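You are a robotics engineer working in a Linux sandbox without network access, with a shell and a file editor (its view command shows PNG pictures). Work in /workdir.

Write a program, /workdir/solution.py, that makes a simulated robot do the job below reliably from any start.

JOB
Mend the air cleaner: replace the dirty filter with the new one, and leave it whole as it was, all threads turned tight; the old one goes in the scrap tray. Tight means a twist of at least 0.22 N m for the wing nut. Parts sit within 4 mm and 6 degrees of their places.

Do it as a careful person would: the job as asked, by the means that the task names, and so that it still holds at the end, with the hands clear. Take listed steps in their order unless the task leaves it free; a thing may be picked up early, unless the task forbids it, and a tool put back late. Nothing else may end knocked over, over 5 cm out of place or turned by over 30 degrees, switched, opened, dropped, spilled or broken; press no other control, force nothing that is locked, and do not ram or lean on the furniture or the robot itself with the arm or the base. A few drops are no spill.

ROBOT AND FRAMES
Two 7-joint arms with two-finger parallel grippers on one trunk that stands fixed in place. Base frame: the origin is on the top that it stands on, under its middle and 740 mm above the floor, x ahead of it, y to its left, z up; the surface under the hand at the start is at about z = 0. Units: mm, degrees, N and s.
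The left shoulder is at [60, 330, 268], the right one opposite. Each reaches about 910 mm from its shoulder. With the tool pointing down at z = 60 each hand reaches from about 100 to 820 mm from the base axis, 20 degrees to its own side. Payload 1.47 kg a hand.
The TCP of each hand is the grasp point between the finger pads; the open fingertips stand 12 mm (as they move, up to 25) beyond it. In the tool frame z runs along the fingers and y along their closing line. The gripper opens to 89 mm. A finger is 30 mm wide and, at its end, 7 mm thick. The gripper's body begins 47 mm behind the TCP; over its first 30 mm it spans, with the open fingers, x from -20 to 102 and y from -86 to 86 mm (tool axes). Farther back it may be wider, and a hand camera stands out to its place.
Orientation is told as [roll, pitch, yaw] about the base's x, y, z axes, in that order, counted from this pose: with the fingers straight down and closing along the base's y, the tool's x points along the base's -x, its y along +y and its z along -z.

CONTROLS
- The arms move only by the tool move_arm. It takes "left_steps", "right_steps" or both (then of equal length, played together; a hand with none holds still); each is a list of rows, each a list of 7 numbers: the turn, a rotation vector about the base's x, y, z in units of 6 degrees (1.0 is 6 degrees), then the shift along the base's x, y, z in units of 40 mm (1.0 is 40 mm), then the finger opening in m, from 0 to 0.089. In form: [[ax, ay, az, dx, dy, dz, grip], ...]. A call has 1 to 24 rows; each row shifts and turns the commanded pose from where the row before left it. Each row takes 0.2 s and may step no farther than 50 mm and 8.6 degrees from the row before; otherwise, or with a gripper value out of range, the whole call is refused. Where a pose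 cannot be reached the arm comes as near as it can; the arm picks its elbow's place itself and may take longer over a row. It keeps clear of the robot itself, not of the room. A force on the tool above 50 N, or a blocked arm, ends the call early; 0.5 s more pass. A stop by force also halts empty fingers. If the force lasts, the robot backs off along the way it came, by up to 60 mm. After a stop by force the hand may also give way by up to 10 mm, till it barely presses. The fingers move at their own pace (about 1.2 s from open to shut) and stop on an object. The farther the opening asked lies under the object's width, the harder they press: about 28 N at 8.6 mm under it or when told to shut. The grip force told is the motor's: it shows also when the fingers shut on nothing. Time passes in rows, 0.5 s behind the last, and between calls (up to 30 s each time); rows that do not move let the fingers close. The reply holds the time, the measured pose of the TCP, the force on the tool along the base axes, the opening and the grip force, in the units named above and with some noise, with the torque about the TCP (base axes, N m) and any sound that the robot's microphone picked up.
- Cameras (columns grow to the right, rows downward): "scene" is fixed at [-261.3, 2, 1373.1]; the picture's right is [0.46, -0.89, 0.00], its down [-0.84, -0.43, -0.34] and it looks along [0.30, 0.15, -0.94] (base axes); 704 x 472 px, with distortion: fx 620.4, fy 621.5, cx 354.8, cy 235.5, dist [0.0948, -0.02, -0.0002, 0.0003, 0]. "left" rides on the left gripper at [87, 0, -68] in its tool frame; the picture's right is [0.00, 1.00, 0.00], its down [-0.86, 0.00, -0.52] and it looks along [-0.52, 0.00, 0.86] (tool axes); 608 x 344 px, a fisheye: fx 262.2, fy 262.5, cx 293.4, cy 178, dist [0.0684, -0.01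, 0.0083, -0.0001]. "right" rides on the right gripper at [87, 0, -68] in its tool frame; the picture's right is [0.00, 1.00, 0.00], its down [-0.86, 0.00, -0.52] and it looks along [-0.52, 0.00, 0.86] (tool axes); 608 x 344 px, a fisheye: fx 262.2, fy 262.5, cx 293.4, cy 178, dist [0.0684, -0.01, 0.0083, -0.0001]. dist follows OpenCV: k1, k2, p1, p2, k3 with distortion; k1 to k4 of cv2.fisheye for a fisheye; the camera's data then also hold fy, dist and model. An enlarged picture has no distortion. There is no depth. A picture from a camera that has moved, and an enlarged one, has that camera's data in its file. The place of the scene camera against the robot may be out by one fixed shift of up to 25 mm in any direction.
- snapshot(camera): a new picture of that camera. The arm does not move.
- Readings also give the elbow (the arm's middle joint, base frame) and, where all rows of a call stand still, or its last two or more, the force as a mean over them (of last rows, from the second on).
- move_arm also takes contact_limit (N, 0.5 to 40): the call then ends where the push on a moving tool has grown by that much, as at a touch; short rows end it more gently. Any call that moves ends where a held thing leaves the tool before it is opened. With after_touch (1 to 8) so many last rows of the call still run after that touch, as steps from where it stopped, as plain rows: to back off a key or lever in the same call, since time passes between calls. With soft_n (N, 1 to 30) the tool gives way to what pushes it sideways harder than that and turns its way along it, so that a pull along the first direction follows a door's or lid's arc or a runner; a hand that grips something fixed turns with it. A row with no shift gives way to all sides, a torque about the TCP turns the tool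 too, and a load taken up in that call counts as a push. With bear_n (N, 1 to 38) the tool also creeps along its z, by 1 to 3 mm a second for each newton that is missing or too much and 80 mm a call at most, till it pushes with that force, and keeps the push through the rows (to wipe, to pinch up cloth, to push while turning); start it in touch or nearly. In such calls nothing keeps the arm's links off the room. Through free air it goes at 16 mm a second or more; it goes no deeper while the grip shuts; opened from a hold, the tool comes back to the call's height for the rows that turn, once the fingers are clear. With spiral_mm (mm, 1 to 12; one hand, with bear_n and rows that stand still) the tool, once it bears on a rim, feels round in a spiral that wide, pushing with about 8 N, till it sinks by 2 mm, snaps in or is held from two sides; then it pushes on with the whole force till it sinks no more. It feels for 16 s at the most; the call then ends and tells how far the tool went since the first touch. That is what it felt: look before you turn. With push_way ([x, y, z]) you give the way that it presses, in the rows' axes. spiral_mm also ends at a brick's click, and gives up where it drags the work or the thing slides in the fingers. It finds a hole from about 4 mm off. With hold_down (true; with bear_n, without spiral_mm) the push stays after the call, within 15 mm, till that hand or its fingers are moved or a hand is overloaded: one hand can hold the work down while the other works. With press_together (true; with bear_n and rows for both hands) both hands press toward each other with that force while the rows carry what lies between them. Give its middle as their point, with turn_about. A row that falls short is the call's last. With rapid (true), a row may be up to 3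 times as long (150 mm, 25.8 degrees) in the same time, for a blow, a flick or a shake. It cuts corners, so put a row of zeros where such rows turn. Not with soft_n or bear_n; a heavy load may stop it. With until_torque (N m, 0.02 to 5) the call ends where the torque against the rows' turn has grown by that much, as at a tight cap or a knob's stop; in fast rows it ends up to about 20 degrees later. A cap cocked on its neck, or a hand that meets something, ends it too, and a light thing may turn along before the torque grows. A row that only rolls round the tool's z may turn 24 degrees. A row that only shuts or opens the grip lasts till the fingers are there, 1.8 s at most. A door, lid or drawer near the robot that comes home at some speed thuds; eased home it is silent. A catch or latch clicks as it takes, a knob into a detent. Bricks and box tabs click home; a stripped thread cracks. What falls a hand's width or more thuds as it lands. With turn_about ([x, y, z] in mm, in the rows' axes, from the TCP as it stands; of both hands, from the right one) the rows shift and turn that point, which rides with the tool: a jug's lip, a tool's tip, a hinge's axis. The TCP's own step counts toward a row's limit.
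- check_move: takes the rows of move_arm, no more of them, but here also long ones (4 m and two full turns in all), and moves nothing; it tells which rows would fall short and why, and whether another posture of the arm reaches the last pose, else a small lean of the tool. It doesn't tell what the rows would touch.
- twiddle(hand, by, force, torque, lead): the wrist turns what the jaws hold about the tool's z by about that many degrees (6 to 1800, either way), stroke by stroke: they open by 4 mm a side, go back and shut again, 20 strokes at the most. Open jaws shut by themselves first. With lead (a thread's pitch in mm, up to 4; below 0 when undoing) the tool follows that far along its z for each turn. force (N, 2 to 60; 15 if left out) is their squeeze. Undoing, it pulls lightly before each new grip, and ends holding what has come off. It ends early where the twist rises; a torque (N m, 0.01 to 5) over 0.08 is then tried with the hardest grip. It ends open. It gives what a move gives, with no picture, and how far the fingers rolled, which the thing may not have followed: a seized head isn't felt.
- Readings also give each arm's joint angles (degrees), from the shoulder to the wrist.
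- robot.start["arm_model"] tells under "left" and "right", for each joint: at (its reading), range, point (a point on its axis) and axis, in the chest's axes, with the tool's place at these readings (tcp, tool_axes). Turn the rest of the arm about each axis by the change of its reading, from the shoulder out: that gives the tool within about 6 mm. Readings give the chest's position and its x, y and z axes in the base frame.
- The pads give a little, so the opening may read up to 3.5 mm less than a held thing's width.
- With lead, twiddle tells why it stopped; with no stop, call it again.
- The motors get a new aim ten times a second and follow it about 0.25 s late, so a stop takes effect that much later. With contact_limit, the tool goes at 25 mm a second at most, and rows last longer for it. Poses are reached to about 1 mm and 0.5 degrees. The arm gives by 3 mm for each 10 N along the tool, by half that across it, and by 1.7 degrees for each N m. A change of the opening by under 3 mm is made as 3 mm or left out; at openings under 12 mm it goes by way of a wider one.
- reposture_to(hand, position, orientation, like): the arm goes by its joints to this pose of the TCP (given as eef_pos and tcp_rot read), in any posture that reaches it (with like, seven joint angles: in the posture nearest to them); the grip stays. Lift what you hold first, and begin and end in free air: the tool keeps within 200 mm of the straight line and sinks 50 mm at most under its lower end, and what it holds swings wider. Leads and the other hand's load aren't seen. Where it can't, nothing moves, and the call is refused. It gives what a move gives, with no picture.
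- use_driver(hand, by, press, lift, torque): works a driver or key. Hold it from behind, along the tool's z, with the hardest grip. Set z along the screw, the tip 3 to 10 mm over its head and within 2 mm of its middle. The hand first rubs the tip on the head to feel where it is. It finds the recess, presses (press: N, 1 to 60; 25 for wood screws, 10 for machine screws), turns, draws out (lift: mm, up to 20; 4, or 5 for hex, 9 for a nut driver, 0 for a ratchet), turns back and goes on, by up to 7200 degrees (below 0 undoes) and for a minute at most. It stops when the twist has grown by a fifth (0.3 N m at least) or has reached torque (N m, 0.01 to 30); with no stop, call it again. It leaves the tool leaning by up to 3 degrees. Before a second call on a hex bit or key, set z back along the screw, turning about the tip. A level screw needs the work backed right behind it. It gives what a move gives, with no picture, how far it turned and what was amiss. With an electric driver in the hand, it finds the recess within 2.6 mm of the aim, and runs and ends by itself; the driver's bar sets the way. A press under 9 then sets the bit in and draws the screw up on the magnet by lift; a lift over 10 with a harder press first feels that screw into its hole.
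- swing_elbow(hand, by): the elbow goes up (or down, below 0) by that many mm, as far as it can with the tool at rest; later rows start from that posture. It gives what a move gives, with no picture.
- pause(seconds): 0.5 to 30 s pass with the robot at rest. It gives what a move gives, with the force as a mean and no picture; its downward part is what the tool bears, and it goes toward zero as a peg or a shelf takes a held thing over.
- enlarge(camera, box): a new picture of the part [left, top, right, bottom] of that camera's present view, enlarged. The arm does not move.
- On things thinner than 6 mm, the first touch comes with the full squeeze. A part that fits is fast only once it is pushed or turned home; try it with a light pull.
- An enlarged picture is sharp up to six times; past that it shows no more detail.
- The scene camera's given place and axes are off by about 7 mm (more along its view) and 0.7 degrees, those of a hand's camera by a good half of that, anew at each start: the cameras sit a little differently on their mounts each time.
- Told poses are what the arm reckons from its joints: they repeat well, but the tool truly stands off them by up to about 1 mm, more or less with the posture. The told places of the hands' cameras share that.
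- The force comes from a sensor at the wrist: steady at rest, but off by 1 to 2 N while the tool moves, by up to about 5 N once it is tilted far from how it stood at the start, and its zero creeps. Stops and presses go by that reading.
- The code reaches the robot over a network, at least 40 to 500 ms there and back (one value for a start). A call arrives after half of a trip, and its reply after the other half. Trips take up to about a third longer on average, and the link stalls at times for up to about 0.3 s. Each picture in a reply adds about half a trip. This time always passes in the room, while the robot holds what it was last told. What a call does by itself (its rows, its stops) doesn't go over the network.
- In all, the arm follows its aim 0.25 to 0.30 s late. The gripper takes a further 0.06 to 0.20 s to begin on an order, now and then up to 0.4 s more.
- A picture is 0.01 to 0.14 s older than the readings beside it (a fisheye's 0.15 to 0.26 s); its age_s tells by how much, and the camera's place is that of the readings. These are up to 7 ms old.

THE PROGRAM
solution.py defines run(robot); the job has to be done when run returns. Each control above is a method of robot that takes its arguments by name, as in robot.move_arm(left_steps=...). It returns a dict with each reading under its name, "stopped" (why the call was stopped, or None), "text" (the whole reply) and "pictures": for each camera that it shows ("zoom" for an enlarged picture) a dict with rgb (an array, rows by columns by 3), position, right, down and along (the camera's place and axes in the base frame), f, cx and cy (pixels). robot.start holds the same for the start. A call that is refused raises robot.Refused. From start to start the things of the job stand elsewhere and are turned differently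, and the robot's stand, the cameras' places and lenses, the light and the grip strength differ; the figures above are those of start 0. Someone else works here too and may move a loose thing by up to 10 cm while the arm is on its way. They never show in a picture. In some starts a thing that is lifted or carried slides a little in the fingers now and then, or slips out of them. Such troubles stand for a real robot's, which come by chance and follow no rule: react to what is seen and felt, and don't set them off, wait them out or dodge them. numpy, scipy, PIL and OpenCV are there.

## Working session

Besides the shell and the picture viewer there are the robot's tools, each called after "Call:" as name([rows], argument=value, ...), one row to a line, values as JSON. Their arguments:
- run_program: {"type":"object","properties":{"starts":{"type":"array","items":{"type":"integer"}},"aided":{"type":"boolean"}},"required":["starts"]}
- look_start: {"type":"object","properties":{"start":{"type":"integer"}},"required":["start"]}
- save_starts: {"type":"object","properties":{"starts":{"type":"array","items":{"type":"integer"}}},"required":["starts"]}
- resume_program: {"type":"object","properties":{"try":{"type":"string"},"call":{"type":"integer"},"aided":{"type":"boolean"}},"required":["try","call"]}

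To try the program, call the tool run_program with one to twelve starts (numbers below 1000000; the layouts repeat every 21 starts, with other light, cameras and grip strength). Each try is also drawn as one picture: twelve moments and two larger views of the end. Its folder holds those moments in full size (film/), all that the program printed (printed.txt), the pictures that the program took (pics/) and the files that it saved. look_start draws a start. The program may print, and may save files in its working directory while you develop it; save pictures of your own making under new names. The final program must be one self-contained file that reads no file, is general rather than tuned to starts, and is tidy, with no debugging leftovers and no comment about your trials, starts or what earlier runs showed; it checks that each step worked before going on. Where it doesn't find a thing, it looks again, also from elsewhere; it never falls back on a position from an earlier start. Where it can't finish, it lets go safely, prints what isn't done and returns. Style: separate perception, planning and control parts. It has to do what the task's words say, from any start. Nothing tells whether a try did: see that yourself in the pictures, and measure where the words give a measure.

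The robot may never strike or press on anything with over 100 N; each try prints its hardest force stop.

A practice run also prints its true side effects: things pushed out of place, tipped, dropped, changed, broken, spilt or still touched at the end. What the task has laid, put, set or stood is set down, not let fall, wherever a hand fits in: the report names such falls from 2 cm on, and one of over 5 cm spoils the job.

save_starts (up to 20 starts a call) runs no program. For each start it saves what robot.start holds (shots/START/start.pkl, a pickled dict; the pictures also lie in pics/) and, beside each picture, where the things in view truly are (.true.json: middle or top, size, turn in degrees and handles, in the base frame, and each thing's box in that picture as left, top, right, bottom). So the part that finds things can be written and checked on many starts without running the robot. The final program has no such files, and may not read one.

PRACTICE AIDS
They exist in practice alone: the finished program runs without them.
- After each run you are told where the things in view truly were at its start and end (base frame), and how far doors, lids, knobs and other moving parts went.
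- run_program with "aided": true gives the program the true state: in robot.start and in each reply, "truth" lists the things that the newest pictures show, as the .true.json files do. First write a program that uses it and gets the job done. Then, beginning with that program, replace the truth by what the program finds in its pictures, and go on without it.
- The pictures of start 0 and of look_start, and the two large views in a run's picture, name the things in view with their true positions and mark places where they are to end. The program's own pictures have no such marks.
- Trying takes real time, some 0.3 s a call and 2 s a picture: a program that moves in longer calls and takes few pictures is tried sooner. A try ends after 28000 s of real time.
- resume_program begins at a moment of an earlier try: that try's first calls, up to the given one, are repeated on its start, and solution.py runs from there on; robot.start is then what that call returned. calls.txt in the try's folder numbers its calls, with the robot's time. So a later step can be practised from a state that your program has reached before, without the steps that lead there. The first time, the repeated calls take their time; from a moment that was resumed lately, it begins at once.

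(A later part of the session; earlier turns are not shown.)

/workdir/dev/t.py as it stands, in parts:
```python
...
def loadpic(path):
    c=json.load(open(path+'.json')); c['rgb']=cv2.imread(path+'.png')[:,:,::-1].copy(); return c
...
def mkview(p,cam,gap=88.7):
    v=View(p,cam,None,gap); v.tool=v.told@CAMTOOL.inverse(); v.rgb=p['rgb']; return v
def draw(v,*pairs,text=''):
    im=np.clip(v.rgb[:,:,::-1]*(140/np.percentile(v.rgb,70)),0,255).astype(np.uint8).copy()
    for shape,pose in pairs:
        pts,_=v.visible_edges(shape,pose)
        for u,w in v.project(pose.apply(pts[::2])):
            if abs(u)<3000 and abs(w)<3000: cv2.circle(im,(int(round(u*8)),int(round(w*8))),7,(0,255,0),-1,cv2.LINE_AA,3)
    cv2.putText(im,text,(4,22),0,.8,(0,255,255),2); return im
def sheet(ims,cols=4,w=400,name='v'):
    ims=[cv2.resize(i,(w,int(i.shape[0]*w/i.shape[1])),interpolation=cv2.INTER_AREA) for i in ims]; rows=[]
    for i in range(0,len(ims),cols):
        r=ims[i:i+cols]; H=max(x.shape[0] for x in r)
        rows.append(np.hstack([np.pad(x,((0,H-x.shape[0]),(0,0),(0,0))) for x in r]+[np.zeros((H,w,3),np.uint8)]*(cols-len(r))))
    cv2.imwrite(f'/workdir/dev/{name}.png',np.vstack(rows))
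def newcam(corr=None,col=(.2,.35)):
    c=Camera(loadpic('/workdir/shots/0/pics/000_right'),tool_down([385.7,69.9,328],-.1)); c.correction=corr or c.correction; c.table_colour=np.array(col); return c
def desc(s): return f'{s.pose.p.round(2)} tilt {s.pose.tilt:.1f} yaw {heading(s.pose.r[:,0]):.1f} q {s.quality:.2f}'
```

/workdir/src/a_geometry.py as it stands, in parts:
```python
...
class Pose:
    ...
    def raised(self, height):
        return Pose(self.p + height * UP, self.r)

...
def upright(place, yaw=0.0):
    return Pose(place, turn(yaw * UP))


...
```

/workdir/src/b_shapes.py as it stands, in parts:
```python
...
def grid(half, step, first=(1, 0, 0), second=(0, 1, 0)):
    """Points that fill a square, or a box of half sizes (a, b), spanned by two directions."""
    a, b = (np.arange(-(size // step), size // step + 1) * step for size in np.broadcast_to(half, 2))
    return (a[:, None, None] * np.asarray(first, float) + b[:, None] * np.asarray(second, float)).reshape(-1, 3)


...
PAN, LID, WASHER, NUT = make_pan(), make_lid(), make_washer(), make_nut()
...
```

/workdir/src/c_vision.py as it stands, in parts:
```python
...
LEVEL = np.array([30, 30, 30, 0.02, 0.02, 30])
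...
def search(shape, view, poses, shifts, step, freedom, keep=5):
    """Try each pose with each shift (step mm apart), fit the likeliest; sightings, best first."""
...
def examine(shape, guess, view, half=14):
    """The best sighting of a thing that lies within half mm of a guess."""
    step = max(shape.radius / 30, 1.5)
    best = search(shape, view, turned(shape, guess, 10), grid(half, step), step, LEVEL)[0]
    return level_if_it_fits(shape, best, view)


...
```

```bash
cd /workdir; cat src/f_skills.py src/g_job.py
```

```text
# ======================================================================================
# Control: finding, taking and setting down
# ======================================================================================

class Worker:
    """The skills of one hand among the things on the table."""

    TUCKED, HIGH = 240.0, 400.0

    def __init__(self, hand, layout, azimuths, rest_azimuth):
        self.hand, self.arm, self.layout, self.rest_azimuth = hand, hand.arm, layout, rest_azimuth
        self.lookouts = [self.arm.base + radius * toward(azimuth) for radius in (220, 390, 560)
                         for azimuth in np.arange(*azimuths, np.degrees(170 / radius))]

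    def clear_of(self, pose, margin, headroom):
        """The pose at the height where hand and load pass over all that is within margin."""
        return pose.at_height(lowest_clear(pose, self.hand.body, self.layout.relief(margin)) + headroom)

    def travel(self, goal):
        hand = self.hand
        headroom, step = (40, 40) if hand.load is None else (16, 25)
        hand.move(*plan_route(self.arm, self.layout, hand.aim, goal, hand.body, headroom), step=step)
        hand.straighten()

    def stand_over(self, place, z, twist):
        """Go straight over a place, or as near to that as there is reach and room."""
        azimuth, farthest = heading(place - self.arm.base), np.clip(apart(place, self.arm.base), self.TUCKED, 680)
        goals = [self.arm.pose(azimuth, radius, z, twist) for radius in np.arange(farthest, self.TUCKED - 1, -15)]
        goal = min(goals, key=lambda pose: self.layout.crowding(pose.apply(self.hand.body)))
        self.travel(goal.at_height(max(z, self.clear_of(goal, 20, 30).p[2])))

    def swing_to(self, azimuth, twist):
        """Draw the hand in, high over everything, and swing it round its base."""
        now = self.arm.polar(self.hand.aim)
        self.hand.move(self.hand.aim.at_height(max(now[Arm.Z], self.HIGH - 150)))
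        self.travel(self.arm.pose(now[Arm.AZIMUTH], self.TUCKED + 20, self.HIGH, np.clip(now[Arm.TWIST], -120, 120)))
        self.travel(self.arm.pose(azimuth, self.TUCKED + 20, self.HIGH, twist))

    def withdraw(self):
        """Take the arm out of the other's way."""
        self.swing_to(self.rest_azimuth, 90)
        self.travel(self.arm.pose(self.rest_azimuth, 400, self.HIGH, 90))
        self.hand.straighten(slack=8)

    def plan_tool(self, poses, opening, twists=None, without=None):
        if twists is not None:
            poses = [pose for pose in poses if twists[0] <= self.arm.polar(pose)[Arm.TWIST] < twists[1]]
        best = poses and best_tool_pose(self.arm, self.layout, poses, bulk(opening), self.hand.aim, without)
        if not best:
            raise Setback(f"there is no room for the {self.hand.side} hand")
        return best

    def guesses(self, part):
        """Where a part may be: where it was last, then what looks like it round there, then anywhere."""
        last = self.layout.things.pop(part, None)
        spots = self.lookouts
        if last is not None:
            yield last
            spots = [last.p, *sorted(spots, key=lambda spot: apart(spot, last.p))]
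        for spot in spots:
            try:
                self.stand_over(spot, 230, np.clip(self.hand.twist, -80, 80))
            except Setback:
                continue
            view = self.hand.look(spot, 125 + part.radius)
            step = 3 if part.radius < 30 else 5
            shifts = grid(125, step) + spot * [1, 1, 0]
            sightings = sweep(part, view, turned(part, upright([0, 0, 0]), 15), shifts, step)
            yield from (sighting.pose for sighting in sightings[:2] if sighting.quality > LIKELY)

    def find(self, part, grip=None, twists=None):
        """Hover over a part, turned as for gripping it, and measure how it lies."""
        grip, things = grip or GRIPS[part], self.layout.things
        for guess in self.guesses(part):
            for _ in range(3):
                things[part] = guess
                grasp = self.plan_tool([guess @ tool for tool in grip.tools], grip.opening, twists, part)
                self.travel(grasp.raised(35 + 0.6 * part.radius))
                self.hand.set_opening(grip.opening)
                view = self.hand.look(part.middle(guess), part.radius + 24)
                sighting = examine(part, guess, view)
                if sighting.quality < SURE:
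                    break
                things[part] = self.layout.rested(part, sighting.pose, view)
                if np.linalg.norm(things[part].p - guess.p) < 8:
                    return things[part]
                guess = things[part]
            del things[part]
        raise Failure(f"the {part.name} is nowhere to be seen")

    def calibrate(self, part, guess):
        """Look at a level part from several sides to correct the camera; gives its pose, or None."""
        views = []
        self.layout.things[part] = guess
        for above, twist in ((200, -80), (110, -80), (110, 10), (110, 100)):
            self.stand_over(guess.p, guess.p[2] + part.height + above, twist)
            views.append(self.hand.look(part.middle(guess), part.radius + 24))
        self.layout.things[part] = self.hand.camera.calibrate(part, guess, views)
        return self.layout.things[part] or self.layout.things.pop(part)

    def grasp(self, part, grip=None, twists=None):
        """Shut the fingers on a part that has just been found."""
        hand, grip, pose = self.hand, grip or GRIPS[part], self.layout.things[part]
        grasp = self.plan_tool([pose @ tool for tool in grip.tools], grip.opening, twists, part)
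        ready = Pose(grasp.apply(-UP * (part.height + 32 - grip.height)), grasp.r)
        if np.linalg.norm(turn_vector(ready.r @ hand.aim.r.T)) > 25:
            self.travel(ready)
        hand.set_opening(grip.opening)
        hand.move(ready, step=15)
        for _ in range(2):
            if not hand.feel(grasp, step=2.5, force=4):
                break
        if np.linalg.norm(hand.pose.p - grasp.p) > 2.5:
            raise Setback(f"the fingers met something on their way round the {part.name}")
        self.shut(part, grip)

    def shut(self, part, grip):
        self.hand.set_opening(0)
        if abs(self.hand.gap - grip.gap) > 3:
            self.release(grip.opening)
            raise Setback(f"the fingers did not shut on the {part.name} as they should")

    def lift(self, part):
        """Raise a gripped part until it is clear of what it sat on."""
        hand = self.hand
        hand.load, hand.hold = part, hand.pose.inverse() @ self.layout.things.pop(part)
        clear = self.clear_of(hand.aim, 6, 10)
        for _ in range(3):
            if not hand.feel(clear, step=4, force=12):
                return
        raise Setback(f"the {part.name} does not come free")

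    def check_hold(self):
        """Measure how the load sits in the fingers."""
        hand, part = self.hand, self.hand.load
        view = hand.look(part.middle(hand.load_pose), part.radius + 18)
        sighting = examine_held(part, hand.load_pose, view)
        if sighting.quality > LIKELY:
            hand.hold = hand.pose.inverse() @ sighting.pose
        return view

    def carry(self, place, twists=None):
        """Bring the load level over a place; gives the tool's pose for setting it there and the view."""
        hand, part = self.hand, self.hand.load
        targets = [upright(place, yaw) @ hand.hold.inverse() for yaw in range(0, 360, 10)]
        tool = self.plan_tool(targets, GRIPS[part].opening, twists)
        self.travel(self.clear_of(tool, 36, 14))
        for _ in range(2):
            view = self.check_hold()
            held = hand.load_pose
            tool = Pose(place, turn_between(held.axis, UP) @ held.r) @ hand.hold.inverse()
            hand.settle(self.clear_of(tool, 8, 4))
            if held.tilt < 4:
                break
        return tool, view

    def lower(self, tool):
        """Lower the load until it touches; gives how far that is above the tool's pose."""
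        hand = self.hand
        for _ in range(4):
            before = hand.pose.p[2]
            if not hand.feel(hand.aim.at_height(tool.p[2] - 6)):
                raise Setback(f"the {hand.load.name} found nothing to rest on")
            if hand.pose.p[2] < tool.p[2] + 2 or hand.pose.p[2] > before - 1:
                break
        return hand.pose.p[2] - tool.p[2]

    def set_down(self, tool):
        """Lower the load onto its place, feeling for the stud if it catches, and let go."""
        hand, part = self.hand, self.hand.load
        if self.lower(tool) > 2.5 and apart(hand.load_pose.p, self.layout.things[PAN].p) < 10:
            hand.stand(6, bear_n=6, spiral_mm=4)
            hand.ease()
            self.lower(tool)
        if hand.pose.p[2] > tool.p[2] + 3:
            raise Setback(f"the {part.name} stopped short of its place")
        self.release(GRIPS[part].opening)

    def release(self, opening):
        hand = self.hand
        if hand.load is not None:
            self.layout.things[hand.load] = hand.load_pose
        hand.let_go(opening)
        hand.move(Pose(hand.aim.apply(-35 * UP), hand.aim.r), step=15)

    def recover(self):
        """After a setback, note what the fingers hold and get up into free air."""
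        hand = self.hand
        part, pose = hand.load, hand.load and hand.load_pose
        hand.load = None
        hand.stand()
        if part is not None and hand.gap > 4:
            hand.load = part
        elif part is not None:
            self.layout.things[part] = upright(pose.p).at_height(self.layout.relief(0)(pose.p))
        elif hand.opening == 0:
            hand.set_opening(min(hand.gap + 14, 89))
        hand.follow([hand.aim.raised(20)], step=10)


# ======================================================================================
# Control: the job
# ======================================================================================

class Job:
    """The steps of the filter change, each checked before the next begins."""

    TRIES = 7
    THREAD_PITCH = 1.0
    STROKE = (-80.0, 100.0)
    TIGHT = 0.45

    def __init__(self, robot):
        link = Link(robot)
        left, right = Hand(link, "left"), Hand(link, "right")
        self.layout = Layout([left.arm.base, right.arm.base, link.readings["chest position"]])
        self.left = Worker(left, self.layout, (-50, 100), rest_azimuth=140)
        self.right = Worker(right, self.layout, (-5, 90), rest_azimuth=5)
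        self.parking = None

    def steps(self):
        return [("find the things", self.survey),
                ("take off the wing nut", lambda: self.park(NUT)),
                ("take off the washer", lambda: self.park(WASHER)),
                ("take off the lid", lambda: self.park(LID)),
                ("put the dirty filter in the scrap tray", self.scrap_filter),
                ("seat the new filter", self.seat_new_filter),
                ("put the lid back", lambda: self.seat(self.right, LID)),
                ("put the washer back", lambda: self.seat(self.right, WASHER)),
                ("screw the wing nut tight", self.fit_nut),
                ("take the hands away", self.right.withdraw)]

    def persist(self, worker, attempt):
        """Repeat an attempt until it reports success."""
        trouble = "it would not stay as it was put"
        for _ in range(self.TRIES):
            try:
                if attempt():
                    return
            except Setback as setback:
                trouble = str(setback)
                print(f"  {trouble}; trying again")
                worker.recover()
        raise Failure(trouble)

    def place_of(self, part):
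        return self.layout.things[PAN].p + SEAT[part] * UP

    # ---- finding the things

    def survey(self):
        for worker in (self.left, self.right):
            worker.hand.move(worker.hand.aim.at_height(max(worker.hand.aim.p[2], Worker.HIGH)))
        self.left.withdraw()
        right, views = self.right, []
        for lookout in ((50, 426), (20, 400), (70, 380)):
            right.hand.move(right.hand.aim.at_height(Worker.HIGH))
            for twist in (130, 40, -50, -135):
                right.travel(right.arm.pose(*lookout, Worker.HIGH, twist))
                views.append(right.hand.look())
            right.hand.camera.learn_table_colour(views)
            if self.find_cleaner(views) and self.find_surroundings(views):
                return
        if not self.parking or TRAY not in self.layout.things:
            raise Failure("the air cleaner, the scrap tray or room for the parts was not seen")

    def find_cleaner(self, views):
        things = self.layout.things
        for sighting in [] if PAN in things else survey_for(LID, views, SEAT[LID], 5)[:2]:
            if self.right.calibrate(LID, sighting.pose):
                things[PAN] = things[LID].at_height(0)
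                things.update({part: upright(self.place_of(part)) for part in (DIRTY_FILTER, WASHER, NUT)})
                break
        return PAN in things

    def find_surroundings(self, views):
        layout = self.layout
        for view in views:
            layout.note_bare(view)
        for shape, step, yaws in ((NEW_FILTER, 5, [0]), (TRAY, 9, range(0, 90, 6)), (LEAFLET, 13, range(-40, 41, 5))):
            for sighting in [] if shape in layout.things else survey_for(shape, views, 0, step, yaws)[:1]:
                layout.things[shape] = sighting.pose
        self.parking = choose_parking(self.right.arm, layout, layout.things[PAN].p, (LID, NUT, WASHER))
        return self.parking and TRAY in layout.things and LEAFLET in layout.things

    # ---- moving the parts

    def take(self, worker, part):
        if part is NUT and self.layout.on_stud(self.layout.things[NUT]):
            self.unscrew()
        else:
            worker.grasp(part)
        worker.lift(part)

    def move_part(self, worker, part, place, slack):
        """Bring a part to a place and see that it stands there, level and within slack mm."""
        def attempt():
            if worker.hand.load is None:
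                pose = worker.find(part)
                if apart(pose.p, place) < slack and abs(pose.p[2] - place[2]) < 2.5 and pose.tilt < 4:
                    return True
                self.take(worker, part)
            worker.set_down(worker.carry(place)[0])
            return False
        self.persist(worker, attempt)

    def park(self, part):
        self.move_part(self.right, part, self.parking[part], 40)

    def seat(self, worker, part, slack=2.5):
        self.move_part(worker, part, self.place_of(part), slack)

    def scrap_filter(self):
        self.move_part(self.right, DIRTY_FILTER, self.layout.things[TRAY].p + TRAY_FLOOR * UP, 25)

    def seat_new_filter(self):
        left = self.left
        self.right.withdraw()
        left.swing_to(45, 90)
        left.hand.camera.learn_table_colour([left.hand.look()])
        self.persist(left, lambda: left.calibrate(NEW_FILTER, upright(left.find(NEW_FILTER).p).at_height(0)))
        self.seat(left, NEW_FILTER, 5)
        left.withdraw()
        self.seat(self.right, NEW_FILTER)

    # ---- the wing nut

    def grip_on_stud(self, grip, twists):
        nut = self.layout.things[NUT]
        self.layout.things[NUT] = upright(self.layout.things[PAN].p + nut.p[2] * UP, heading(nut.r[:, 0]))
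        self.right.grasp(NUT, grip, twists)
        self.right.hand.ease()

    def regrip(self, half_turn):
        """Open, turn back by half a turn and take the wing tips again, following the thread's rise."""
        hand = self.right.hand
        hand.let_go(NUT_TIPS.opening)
        hand.roll(-half_turn)
        hand.play([np.r_[UP * self.THREAD_PITCH * half_turn / 360, 0, 0, 0]])
        self.right.shut(NUT, NUT_TIPS)

    def thread_holds(self):
        """Pull lightly at the gripped nut."""
        hand = self.right.hand
        pull = np.r_[UP * (2.4 + hand.GIVE[2] * hand.push()[2]), 0, 0, 0]
        hand.play([pull])
        holds = hand.push()[2] < -1.5
        hand.play([-pull])
        return holds

    def unscrew(self):
        """Undo the nut that has just been found on the stud, and keep it in the fingers."""
        right, hand, (low, high) = self.right, self.right.hand, self.STROKE
        if self.layout.things[NUT].p[2] < SEAT[NUT] + 1.5:
            self.grip_on_stud(NUT_FLATS, (-115, 65))
            hand.roll(80, rate=6)
            right.release(NUT_FLATS.opening)
            right.find(NUT, twists=self.STROKE)
        self.grip_on_stud(NUT_TIPS, self.STROKE)
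        hold = hand.pose.inverse() @ self.layout.things[NUT]
        for _ in range(40):
            hand.roll(high - hand.twist, rate=18)
            self.layout.things[NUT] = hand.pose @ hold
            if abs(hand.gap - NUT_TIPS.gap) > 3:
                raise Setback("the fingers slipped off the wings")
            if not self.thread_holds():
                return
            self.regrip(high - low)
        raise Setback("the wing nut does not come off")

    def start_thread(self):
        """Press the nut lightly on the stud and turn it until the thread has taken."""
        hand, (low, high) = self.right.hand, self.STROKE
        for _ in range(5):
            hand.stand(6, bear_n=5, soft_n=1)
            hand.roll(low - hand.twist, rate=15, bear_n=5, soft_n=1)
            hand.ease()
            if self.thread_holds():
                return
            self.regrip(low - high)
        raise Setback("the thread does not take")

    def spin_down(self):
        """Run the gripped nut down until it meets the washer, and let go."""
        hand, (low, high) = self.right.hand, self.STROKE
        hold = hand.hold
        for _ in range(40):
            if hand.twist < low + 20:
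                self.regrip(low - high)
                hand.ease()
            met = hand.roll(low - hand.twist, rate=15, until_torque=0.12)
            self.layout.things[NUT] = hand.pose @ hold
            if met or abs(hand.gap - NUT_TIPS.gap) > 3:
                break
        self.right.release(NUT_TIPS.opening)

    def tighten(self):
        """Turn the nut by its flats; tells whether it then withstands the torque of a tight nut."""
        hand = self.right.hand
        self.grip_on_stud(NUT_FLATS, (-30, 150))
        torque = 0.0
        while hand.twist > -130 and torque < self.TIGHT:
            if hand.roll(-18, rate=1.5, until_torque=self.TIGHT):
                hand.roll(-1)
            hand.stand()
            torque = hand.reading("wrist_torque")[2]
        hand.roll(4)
        self.right.release(NUT_FLATS.opening)
        print(f"  the wing nut takes {torque:.2f} N m")
        return torque >= self.TIGHT

    def fit_nut(self):
        right, hand = self.right, self.right.hand

        def attempt():
            if hand.load is None:
                nut = right.find(NUT)
                if self.layout.on_stud(nut) and nut.p[2] < SEAT[NUT] + 1.5:
                    return self.tighten() and self.layout.on_stud(right.find(NUT))
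                if self.layout.on_stud(nut):
                    self.grip_on_stud(NUT_TIPS, self.STROKE)
                    hand.hold = hand.pose.inverse() @ self.layout.things[NUT]
                else:
                    self.take(right, NUT)
            if hand.load is not None:
                tool, _ = right.carry(self.place_of(NUT), twists=(self.STROKE[1] - 10, self.STROKE[1] + 1))
                right.lower(tool)
            hold = hand.hold
            self.start_thread()
            hand.hold = hold
            self.spin_down()
            return False
        self.persist(right, attempt)

    # ---- giving up

    def let_go_safely(self):
        """Set down whatever is still held where it is, and raise the hands."""
        for worker in (self.left, self.right):
            hand = worker.hand
            try:
                if hand.load is not None:
                    hand.feel(hand.aim.at_height(15), step=3)
                if hand.aim.p[2] < 250:
                    worker.release(min(hand.gap + 14, 89))
                    hand.move(hand.aim.raised(80))
            except Setback as setback:
                print(f"  {setback}")


def run(robot):
    job = Job(robot)
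    steps = job.steps()
    for number, (name, step) in enumerate(steps):
        try:
            step()
        except (Failure, Setback) as reason:
            job.let_go_safely()
            print(f"Stopped, because {reason}. Not done: " + "; ".join(name for name, _ in steps[number:]) + ".")
            return
        print(f"Done: {name}.")
```

```bash
cd /workdir; cat dev/hooks.py; cat dev/t.py; cat dev/ed.py; cat dev/m.py
```

```text
# ---------------- development hooks (not part of the final program)
import time as _time, functools as _ft
np.set_printoptions(precision=1,suppress=True,linewidth=200)
_Q=[]; _N=[0]; _TRUTH={}
_TN={'new filter':'new filter','dirty filter':'dirty filter','lid':'air cleaner lid','washer':'sealing washer','wing nut':'wing nut','scrap tray':'scrap tray','leaflet':'air cleaner leaflet'}
_call=Link.call
def _logged(self,control,**a):
    _N[0]+=1
    r=_call(self,control,**a)
    t=r.get('truth')
    if t is not None:
        _TRUTH.clear(); _TRUTH.update({x['name']:x for x in (t['things'] if isinstance(t,dict) else t)})
    if control in('move_arm','reposture_to'):
        h=a.get('hand') or ('left' if 'left_steps' in a else 'right')
        extra=' | '.join(l for l in r['text'].split('\n') if l and not l.startswith(('left_','right_','chest','clock','right joints')))
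        opts={k:v for k,v in a.items() if k in('contact_limit','bear_n','spiral_mm','until_torque')}
        print(f"      #{_N[0]} {h[0]} {'REPOS' if control[0]=='r' else len(a[h+'_steps'])} {opts or ''} p{r[h+'_eef_pos']} r{r[h+'_tcp_rot']} F{r[h+'_contact_force']} T{r[h+'_wrist_torque'][2]} g{r[h+'_finger_gap']} q{np.round(r[h+'_joint angles']).astype(int).tolist()} {extra[:200]}")
    return r
Link.call=_logged
def _tr(shape):
    t=_TRUTH.get(_TN.get(shape.name))
    return '' if t is None else f"  TRUE {t['centre']} z{t.get('foot_top_z')} tilt {t.get('tilt')} yaw {t.get('yaw')}"
def _d(s): return f'{s.pose.p.round(2)} tilt {s.pose.tilt:.1f} yaw {heading(s.pose.r[:,0]):.0f} q {s.quality:.2f}'
def _wrapv(name):
    f=globals()[name]
    def g(shape,*a,**k):
        t=_time.process_time(); _Q.append(name); s=f(shape,*a,**k); _Q.pop()
        if 'survey_for' in _Q: return s
        txt=_d(s) if isinstance(s,Sighting) else ' / '.join(_d(x) for x in (s[:2] if name=='sweep' else s[:1]+[y for y in s if apart(y.pose.p,s[0].pose.p)>20][:1]))
        print(f'   @{_N[0]} {name} {shape.name}: {txt} ({_time.process_time()-t:.1f}s){_tr(shape)}'); return s
    globals()[name]=g
for _n in('examine','examine_held','sweep','survey_for'): _wrapv(_n)
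_cal=Camera.calibrate
def _cal2(self,shape,guess,views):
    _Q.append('survey_for'); p=_cal(self,shape,guess,views); _Q.pop(); print('   calib',None if p is None else p.p.round(2).tolist(),self.correction.p,turn_vector(self.correction.r).round(2).tolist(),'colour',self.table_colour.round(2).tolist(),[(fit(shape,p,v,LEVEL).pose.p-p.p).round(1).tolist() for v in views] if p else ''); return p
Camera.calibrate=_cal2
_cp=choose_parking
def choose_parking(*a):
    r=_cp(*a); print('   far corner',a[1].far_corner,'parking',r and {k.name:v[:2].tolist() for k,v in r.items()}); return r
# dev helpers on top of the sources
import glob,json,time,pickle,os,sys
for f in sorted(glob.glob('/workdir/src/*.py')): exec(compile(open(f).read(),f,'exec'))
np.set_printoptions(precision=2,suppress=True,linewidth=200)
MOUNT0=Pose([-2.28,-1.12,5.47],turn([-.26,-.23,.26]).T)
CAMTOOL=Pose([87,0,-68.],np.column_stack([[0,1.,0],[-.8557,0,-.5175],[-.5175,0,.8557]]))
def loadpic(path):
    c=json.load(open(path+'.json')); c['rgb']=cv2.imread(path+'.png')[:,:,::-1].copy(); return c
def runpic(run,n): return loadpic(glob.glob(f'/workdir/runs/{run}_*/pics/{n:03d}_*.png')[0][:-4])
def mkview(p,cam,gap=88.7):
    v=View(p,cam,None,gap); v.tool=v.told@CAMTOOL.inverse(); v.rgb=p['rgb']; return v
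def draw(v,*pairs,text=''):
    im=np.clip(v.rgb[:,:,::-1]*(140/np.percentile(v.rgb,70)),0,255).astype(np.uint8).copy()
    for shape,pose in pairs:
        pts,_=v.visible_edges(shape,pose)
        for u,w in v.project(pose.apply(pts[::2])):
            if abs(u)<3000 and abs(w)<3000: cv2.circle(im,(int(round(u*8)),int(round(w*8))),7,(0,255,0),-1,cv2.LINE_AA,3)
    cv2.putText(im,text,(4,22),0,.8,(0,255,255),2); return im
def sheet(ims,cols=4,w=400,name='v'):
    ims=[cv2.resize(i,(w,int(i.shape[0]*w/i.shape[1])),interpolation=cv2.INTER_AREA) for i in ims]; rows=[]
    for i in range(0,len(ims),cols):
        r=ims[i:i+cols]; H=max(x.shape[0] for x in r)
        rows.append(np.hstack([np.pad(x,((0,H-x.shape[0]),(0,0),(0,0))) for x in r]+[np.zeros((H,w,3),np.uint8)]*(cols-len(r))))
    cv2.imwrite(f'/workdir/dev/{name}.png',np.vstack(rows))
def newcam(corr=None,col=(.2,.35)):
    c=Camera(loadpic('/workdir/shots/0/pics/000_right'),tool_down([385.7,69.9,328],-.1)); c.correction=corr or c.correction; c.table_colour=np.array(col); return c
def desc(s): return f'{s.pose.p.round(2)} tilt {s.pose.tilt:.1f} yaw {heading(s.pose.r[:,0]):.1f} q {s.quality:.2f}'
def sub(f,a,b,cnt=1):
    s=open(f).read(); assert a in s,(f,a); open(f,'w').write(s.replace(a,b) if cnt==0 else s.replace(a,b,cnt))
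def between(f,a,b,new):
    s=open(f).read(); i=s.index(a); j=s.index(b,i) if b else len(s); open(f,'w').write(s[:i]+new+s[j:])
G,S,V,P,C,K,J=['/workdir/src/'+n+'.py' for n in 'a_geometry b_shapes c_vision d_planning e_control f_skills g_job'.split()]; H='/workdir/dev/hooks.py'
import sys,glob,cv2,numpy as np,os
# montage: m.py run pattern-or-numbers... 
run=sys.argv[1]
d=sorted(glob.glob(f'/workdir/runs/{run}*'))[-1] if not os.path.isdir(run) else run
fs=sorted(glob.glob(d+'/pics/*.png'),key=lambda f:int(os.path.basename(f).split('_')[0]))
args=sys.argv[2:]; W=400; cols=3
for a in list(args):
    if a.startswith('w='): W=int(a[2:]); args.remove(a)
    if a.startswith('c='): cols=int(a[2:]); args.remove(a)
sel=[]
for a in args:
    if a.isdigit(): sel+=[f for f in fs if int(os.path.basename(f).split('_')[0])==int(a)]
    elif '-' in a and a.replace('-','').isdigit():
        lo,hi=map(int,a.split('-')); sel+=[f for f in fs if lo<=int(os.path.basename(f).split('_')[0])<=hi]
    else: sel+=[f for f in fs if a in f]
if not args: sel=[f for f in fs if '000_' not in f]
ims=[]
for f in sel:
    im=cv2.imread(f); h,w=im.shape[:2]; im=cv2.resize(im,(W,int(h*W/w)),interpolation=cv2.INTER_AREA)
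    cv2.putText(im,os.path.basename(f)[:-4],(4,16),0,.55,(0,255,255),1); ims.append(im)
rows=[]
for i in range(0,len(ims),cols):
    r=ims[i:i+cols]; H=max(x.shape[0] for x in r)
    r=[np.pad(x,((0,H-x.shape[0]),(0,0),(0,0))) for x in r]+[np.zeros((H,W,3),np.uint8)]*(cols-len(r)); rows.append(np.hstack(r))
cv2.imwrite('/workdir/dev/v.png',np.vstack(rows)); print(d,len(ims))
```

```bash
cd /workdir; grep -v "^      #" runs/022_start1/printed.txt | cut -c1-220; ls runs/022_start1 runs/022_start1/pics | head -80
```

```text
   @20 survey_for lid: [165.7 162.2  55.2] tilt 0.0 yaw -2 q 0.50 / [502.3  33.1  55.2] tilt 0.0 yaw -4 q 0.34 (2.6s)  TRUE [157.0, 170.0, 71.0] z[55.0, 86.0] tilt 0 yaw -90.0
   calib None [0. 0. 0.] [0.0, 0.0, 0.0] colour [0.18000000715255737, 0.25999999046325684] 
   calib None [0. 0. 0.] [0.0, 0.0, 0.0] colour [0.18000000715255737, 0.25999999046325684] 
   @60 survey_for lid: [165.7 162.2  55.2] tilt 0.0 yaw -2 q 0.52 / [177.3 138.7  55.2] tilt 0.0 yaw 1 q 0.41 (4.9s)  TRUE [157.0, 170.0, 71.0] z[55.0, 86.0] tilt 0 yaw -90.0
   calib None [0. 0. 0.] [0.0, 0.0, 0.0] colour [0.17000000178813934, 0.25999999046325684] 
   calib None [0. 0. 0.] [0.0, 0.0, 0.0] colour [0.17000000178813934, 0.25999999046325684] 
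   @102 survey_for lid: [159.5 159.3  55.2] tilt 0.0 yaw -3 q 0.54 / [180.1 159.   55.2] tilt 0.0 yaw -8 q 0.42 (8.6s)  TRUE [157.0, 170.0, 71.0] z[55.0, 86.0] tilt 0 yaw -90.0
   calib None [0. 0. 0.] [0.0, 0.0, 0.0] colour [0.18000000715255737, 0.25999999046325684] 
   calib None [0. 0. 0.] [0.0, 0.0, 0.0] colour [0.18000000715255737, 0.25999999046325684] 
Stopped, because the air cleaner, the scrap tray or room for the parts was not seen. Not done: find the things; take off the wing nut; take off the washer; take off the lid; put the dirty filter in the scrap tray; seat t
runs/022_start1:
calls.txt
film
film.png
pics
printed.txt
solution.py

runs/022_start1/pics:
000_left.json
000_left.png
000_right.json
000_right.png
000_scene.json
000_scene.png
014_right.json
014_right.png
018_right.json
018_right.png
022_right.json
022_right.png
026_right.json
026_right.png
032_zoom.json
032_zoom.png
036_zoom.json
036_zoom.png
040_zoom.json
040_zoom.png
044_zoom.json
044_zoom.png
049_zoom.json
049_zoom.png
053_zoom.json
053_zoom.png
057_zoom.json
057_zoom.png
061_zoom.json
061_zoom.png
066_right.json
066_right.png
070_right.json
070_right.png
073_right.json
073_right.png
077_right.json
077_right.png
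083_zoom.json
083_zoom.png
086_zoom.json
086_zoom.png
090_zoom.json
090_zoom.png
094_zoom.json
094_zoom.png
099_zoom.json
099_zoom.png
102_zoom.json
102_zoom.png
106_zoom.json
106_zoom.png
109_zoom.json
109_zoom.png
114_right.json
114_right.png
117_right.json
117_right.png
121_right.json
121_right.png
126_right.json
126_right.png
130_zoom.json
130_zoom.png
133_zoom.json
133_zoom.png
136_zoom.json
136_zoom.png
140_zoom.json
140_zoom.png
145_zoom.json
```

```bash
cd /workdir; grep -v "^      #" runs/022_start0/printed.txt | cut -c1-200
```

```text
   @20 survey_for lid: [153.6 171.9  55.2] tilt 0.0 yaw 0 q 0.48 / [513.9 141.8  55.2] tilt 0.0 yaw -1 q 0.30 (2.3s)  TRUE [157.0, 170.0, 71.0] z[55.0, 86.0] tilt 0 yaw -90.0
   calib [157.54, 168.86, 55.2] [-2.  -1.3  4.8] [0.25, 0.01, 0.04] colour [0.1899999976158142, 0.33000001311302185] [[-0.1, 0.0, 0.1], [0.1, -0.0, -0.1], [-0.0, -0.0, -0.1], [0.0, 0.0, 0.1]]
   @34 survey_for new filter: [116.  495.1  -0. ] tilt 0.0 yaw 2 q 0.66 / [ 91.2 492.4   0. ] tilt 0.0 yaw -6 q 0.49 (2.0s)  TRUE [114.0, 497.0, 25.0] z[0.0, 50.0] tilt 0 yaw -4.0
   @34 survey_for scrap tray: [ 219.2 -109.2   -0. ] tilt 0.0 yaw -0 q 0.69 (6.1s)  TRUE [217.0, -110.0, 20.0] z[0.0, 40.0] tilt 0 yaw -90.0
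   @34 survey_for leaflet: [512.5 106.    0. ] tilt 0.0 yaw 2 q 0.58 / [46.8 53.5  0. ] tilt 0.0 yaw -0 q 0.31 (3.3s)  TRUE [510.0, 110.0, 133.0] z[0.0, 265.0] tilt 0 yaw -88.0
   far corner [620. 720.] parking {'lid': [470.0, -250.0], 'wing nut': [310.0, 170.0], 'washer': [310.0, 70.0]}
Done: find the things.
   @38 examine wing nut: [157.2 170.5  97. ] tilt 0.0 yaw 90 q 0.72 (0.3s)  TRUE [157.0, 170.0, 107.0] z[95.0, 119.0] tilt 0 yaw -90.0
   @53 examine wing nut: [158.  169.2  95.2] tilt 0.0 yaw 149 q 0.63 (0.3s)  TRUE [157.0, 170.0, 107.0] z[95.0, 119.0] tilt 0 yaw -31.0
   @167 examine_held wing nut: [309.7 170.   81.6] tilt 0.0 yaw 111 q 0.77 (0.3s)  TRUE [309.0, 171.0, 94.0] z[82.0, 106.0] tilt 0 yaw 112.0
   @177 examine wing nut: [310.5 170.6  -0.2] tilt 0.0 yaw -69 q 0.76 (0.4s)  TRUE [310.0, 172.0, 12.0] z[0.0, 24.0] tilt 0 yaw 112.0
Done: take off the wing nut.
   @181 examine washer: [157.9 169.5  86.8] tilt 0.0 yaw -1 q 0.71 (0.2s)  TRUE [157.0, 170.0, 91.0] z[86.0, 95.0] tilt 0 yaw -89.0
   @188 examine_held washer: [309.4  70.8  13.3] tilt 0.0 yaw -32 q 0.68 (0.3s)  TRUE [309.0, 72.0, 18.0] z[13.0, 22.0] tilt 0 yaw -120.0
   @198 examine washer: [310.8  70.4   1.3] tilt 0.0 yaw -29 q 0.78 (0.2s)  TRUE [310.0, 71.0, 5.0] z[0.0, 9.0] tilt 0 yaw -120.0
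Done: take off the washer.
   @202 examine lid: [157.5 169.1  55.2] tilt 0.0 yaw 1 q 0.76 (0.2s)  TRUE [157.0, 170.0, 71.0] z[55.0, 86.0] tilt 0 yaw -90.0
   @210 examine_held lid: [ 471.2 -250.9    8.8] tilt 0.0 yaw -60 q 0.70 (0.2s)  TRUE [471.0, -250.0, 24.0] z[8.0, 40.0] tilt 0 yaw -160.0
   @220 examine lid: [ 469.6 -248.8    0.1] tilt 0.0 yaw -54 q 0.77 (0.2s)  TRUE [470.0, -248.0, 16.0] z[0.0, 31.0] tilt 0 yaw -160.0
Done: take off the lid.
   @225 examine dirty filter: [157.1 169.1  15. ] tilt 0.0 yaw -3 q 0.78 (0.2s)  TRUE [157.0, 170.0, 40.0] z[15.0, 65.0] tilt 0 yaw -90.0
   @233 examine_held dirty filter: [ 220.4 -109.    48.5] tilt 0.0 yaw -86 q 0.66 (0.2s)  TRUE [221.0, -108.0, 74.0] z[48.0, 99.0] tilt 0 yaw -167.0
   @243 examine dirty filter: [ 219.4 -108.8    3.7] tilt 0.0 yaw -91 q 0.76 (0.2s)  TRUE [219.0, -108.0, 29.0] z[4.0, 54.0] tilt 0 yaw -167.0
Done: put the dirty filter in the scrap tray.
   @258 examine new filter: [107.7 497.6   1.5] tilt 0.0 yaw 5 q 0.80 (0.2s)  TRUE [114.0, 497.0, 25.0] z[0.0, 50.0] tilt 0 yaw -4.0
   @261 examine new filter: [107.7 497.2   1.5] tilt 0.0 yaw 4 q 0.82 (0.2s)  TRUE [114.0, 497.0, 25.0] z[0.0, 50.0] tilt 0 yaw -4.0
   calib [113.47, 497.64, 0.0] [1.8 2.  4.4] [-0.55, -0.0, -0.04] colour [0.18000000715255737, 0.3199999928474426] [[0.1, 0.0, -0.0], [-0.0, 0.0, 0.1], [0.0, -0.0, -0.1], [-0.1, 0.0, 0.0]]
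   @277 examine new filter: [113.4 497.7  -0.2] tilt 0.0 yaw 3 q 0.78 (0.2s)  TRUE [114.0, 497.0, 25.0] z[0.0, 50.0] tilt 0 yaw -4.0
   @287 examine_held new filter: [157.3 170.5 105.8] tilt 0.0 yaw -128 q 0.71 (0.2s)  TRUE [158.0, 170.0, 132.0] z[105.0, 158.0] tilt 1 yaw -135.0
  the new filter stopped short of its place; trying again
   @309 examine_held new filter: [158.1 170.2 116.6] tilt 0.0 yaw -125 q 0.67 (0.2s)  TRUE [158.0, 170.0, 142.0] z[116.0, 167.0] tilt 0 yaw -137.0
   @321 examine new filter: [158.1 169.4  15. ] tilt 0.0 yaw -124 q 0.83 (0.2s)  TRUE [158.0, 169.0, 40.0] z[15.0, 65.0] tilt 0 yaw -138.0
   @333 examine new filter: [158.4 167.9  15.1] tilt 0.0 yaw -126 q 0.79 (0.2s)  TRUE [158.0, 169.0, 40.0] z[15.0, 65.0] tilt 0 yaw -138.0
Done: seat the new filter.
   @337 examine lid: [ 469.4 -249.1    0. ] tilt 0.0 yaw -53 q 0.80 (0.2s)  TRUE [470.0, -248.0, 16.0] z[0.0, 31.0] tilt 0 yaw -160.0
   @347 examine_held lid: [156.9 169.  119.2] tilt 0.0 yaw -69 q 0.70 (0.2s)  TRUE [157.0, 170.0, 135.0] z[119.0, 151.0] tilt 0 yaw -168.0
   @358 examine lid: [158.  168.9  55.4] tilt 0.0 yaw -69 q 0.76 (0.2s)  TRUE [158.0, 170.0, 71.0] z[55.0, 86.0] tilt 0 yaw -168.0
Done: put the lid back.
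   @362 examine washer: [309.6  70.3   1. ] tilt 0.0 yaw -31 q 0.76 (0.2s)  TRUE [310.0, 71.0, 5.0] z[0.0, 9.0] tilt 0 yaw -120.0
   @369 examine_held washer: [157.1 168.7 118.7] tilt 0.0 yaw -10 q 0.62 (0.3s)  TRUE [157.0, 170.0, 124.0] z[119.0, 128.0] tilt 0 yaw -100.0
   @379 examine washer: [157.1 170.3  87.2] tilt 0.0 yaw -6 q 0.67 (0.2s)  TRUE [157.0, 171.0, 91.0] z[86.0, 95.0] tilt 0 yaw -100.0
Done: put the washer back.
   @383 examine wing nut: [310.6 170.7  -0.2] tilt 0.0 yaw -69 q 0.76 (0.3s)  TRUE [310.0, 172.0, 12.0] z[0.0, 24.0] tilt 0 yaw 112.0
   @391 examine_held wing nut: [157.4 167.8 118.9] tilt 0.0 yaw 80 q 0.67 (0.3s)  TRUE [157.0, 169.0, 130.0] z[118.0, 143.0] tilt 0 yaw -100.0
   @490 examine wing nut: [157.1 168.6  95.2] tilt 0.0 yaw 65 q 0.62 (0.3s)  TRUE [157.0, 170.0, 107.0] z[95.0, 119.0] tilt 0 yaw -115.0
   @513 examine wing nut: [158.4 169.4  95.9] tilt 0.0 yaw 22 q 0.73 (0.3s)  TRUE [157.0, 170.0, 107.0] z[95.0, 119.0] tilt 0 yaw -158.0
  the wing nut takes 0.55 N m
   @534 examine wing nut: [157.  169.3  95.5] tilt 0.0 yaw -177 q 0.61 (0.3s)  TRUE [157.0, 170.0, 107.0] z[95.0, 119.0] tilt 0 yaw -177.0
Done: screw the wing nut tight.
Done: take the hands away.
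```

```bash
cd /workdir; cat > dev/t7.py <<'E'
exec(open('/workdir/dev/t.py').read())
cam=newcam(col=(.18,.26))
import sys
for nums in ((32,36,40,44),(83,86,90,94)):
    vs=[mkview(loadpic(f'/workdir/runs/022_start1/pics/{n:03d}_zoom'),cam) for n in nums]
    g=upright([165.7,162.2,55.2]); ims=[]
    for v in vs:
        s=examine(LID,g,v,25); print(desc(s), v.lens.size)
        ims.append(draw(v,(LID,s.pose),text=desc(s)))
        step=3.3
        ss=search(LID,v,[g.raised(h) for h in (-16,-8,0,8,16)],grid(25,step),step,LEVEL,keep=8)
        print('    ',[desc(x) for x in ss[:3]])
        ims.append(draw(v,(LID,ss[0].pose),text=desc(ss[0])))
    if nums[0]==32: sheet(ims,cols=4,w=450)
E
python3 dev/t7.py
```

```text
[152.26 171.96  43.11] tilt 0.0 yaw 0.1 q 0.76 [608 608]
     ['[152.26 171.96  43.11] tilt 0.0 yaw 0.2 q 0.76', '[152.26 171.96  43.11] tilt 0.0 yaw 0.2 q 0.76', '[152.2  172.03  43.82] tilt 0.0 yaw 2.7 q 0.58']
[163.34 172.45  49.76] tilt 3.1 yaw -11.0 q 0.41 [608 608]
     ['[152.67 171.74  43.05] tilt 0.0 yaw 0.5 q 0.78', '[152.67 171.74  43.05] tilt 0.0 yaw 0.3 q 0.78', '[164.55 171.79  54.37] tilt 0.0 yaw -5.2 q 0.32']
[154.64 175.05  53.02] tilt 0.0 yaw 5.2 q 0.31 [608 608]
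     ['[153.69 165.67  43.39] tilt 0.0 yaw 1.5 q 0.76', '[153.69 165.67  43.38] tilt 0.0 yaw 1.0 q 0.76', '[158.25 174.97  54.59] tilt 0.0 yaw 2.0 q 0.28']
[151.18 168.87  49.56] tilt 2.8 yaw 0.1 q 0.33 [608 608]
     ['[160.02 167.14  43.  ] tilt 0.0 yaw 0.3 q 0.75', '[160.02 167.14  43.  ] tilt 0.0 yaw 0.3 q 0.75', '[150.72 168.16  53.17] tilt 0.0 yaw -1.1 q 0.27']
[152.57 172.02  43.17] tilt 0.0 yaw -0.3 q 0.76 [608 608]
     ['[152.57 172.02  43.17] tilt 0.0 yaw -0.2 q 0.76', '[152.57 172.02  43.17] tilt 0.0 yaw -0.2 q 0.76', '[152.57 172.02  43.17] tilt 0.0 yaw -0.1 q 0.76']
[163.66 172.02  50.02] tilt 3.3 yaw -8.0 q 0.38 [608 608]
     ['[152.52 171.78  43.  ] tilt 0.0 yaw 0.5 q 0.78', '[152.53 171.78  43.  ] tilt 0.0 yaw 0.5 q 0.78', '[164.55 171.68  54.52] tilt 0.0 yaw -3.9 q 0.32']
[158.04 173.76  50.12] tilt 2.8 yaw 1.8 q 0.37 [608 608]
     ['[153.8  165.83  43.09] tilt 0.0 yaw 2.1 q 0.76', '[153.8  165.83  43.09] tilt 0.0 yaw 2.1 q 0.76', '[158.07 170.81  51.29] tilt 0.0 yaw -2.9 q 0.31']
[150.99 168.67  50.11] tilt 2.8 yaw 0.1 q 0.32 [608 608]
     ['[160.16 166.87  43.05] tilt 0.0 yaw 0.3 q 0.74', '[160.16 166.87  43.05] tilt 0.0 yaw 0.4 q 0.74', '[150.66 168.35  53.58] tilt 0.0 yaw -1.7 q 0.27']
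```

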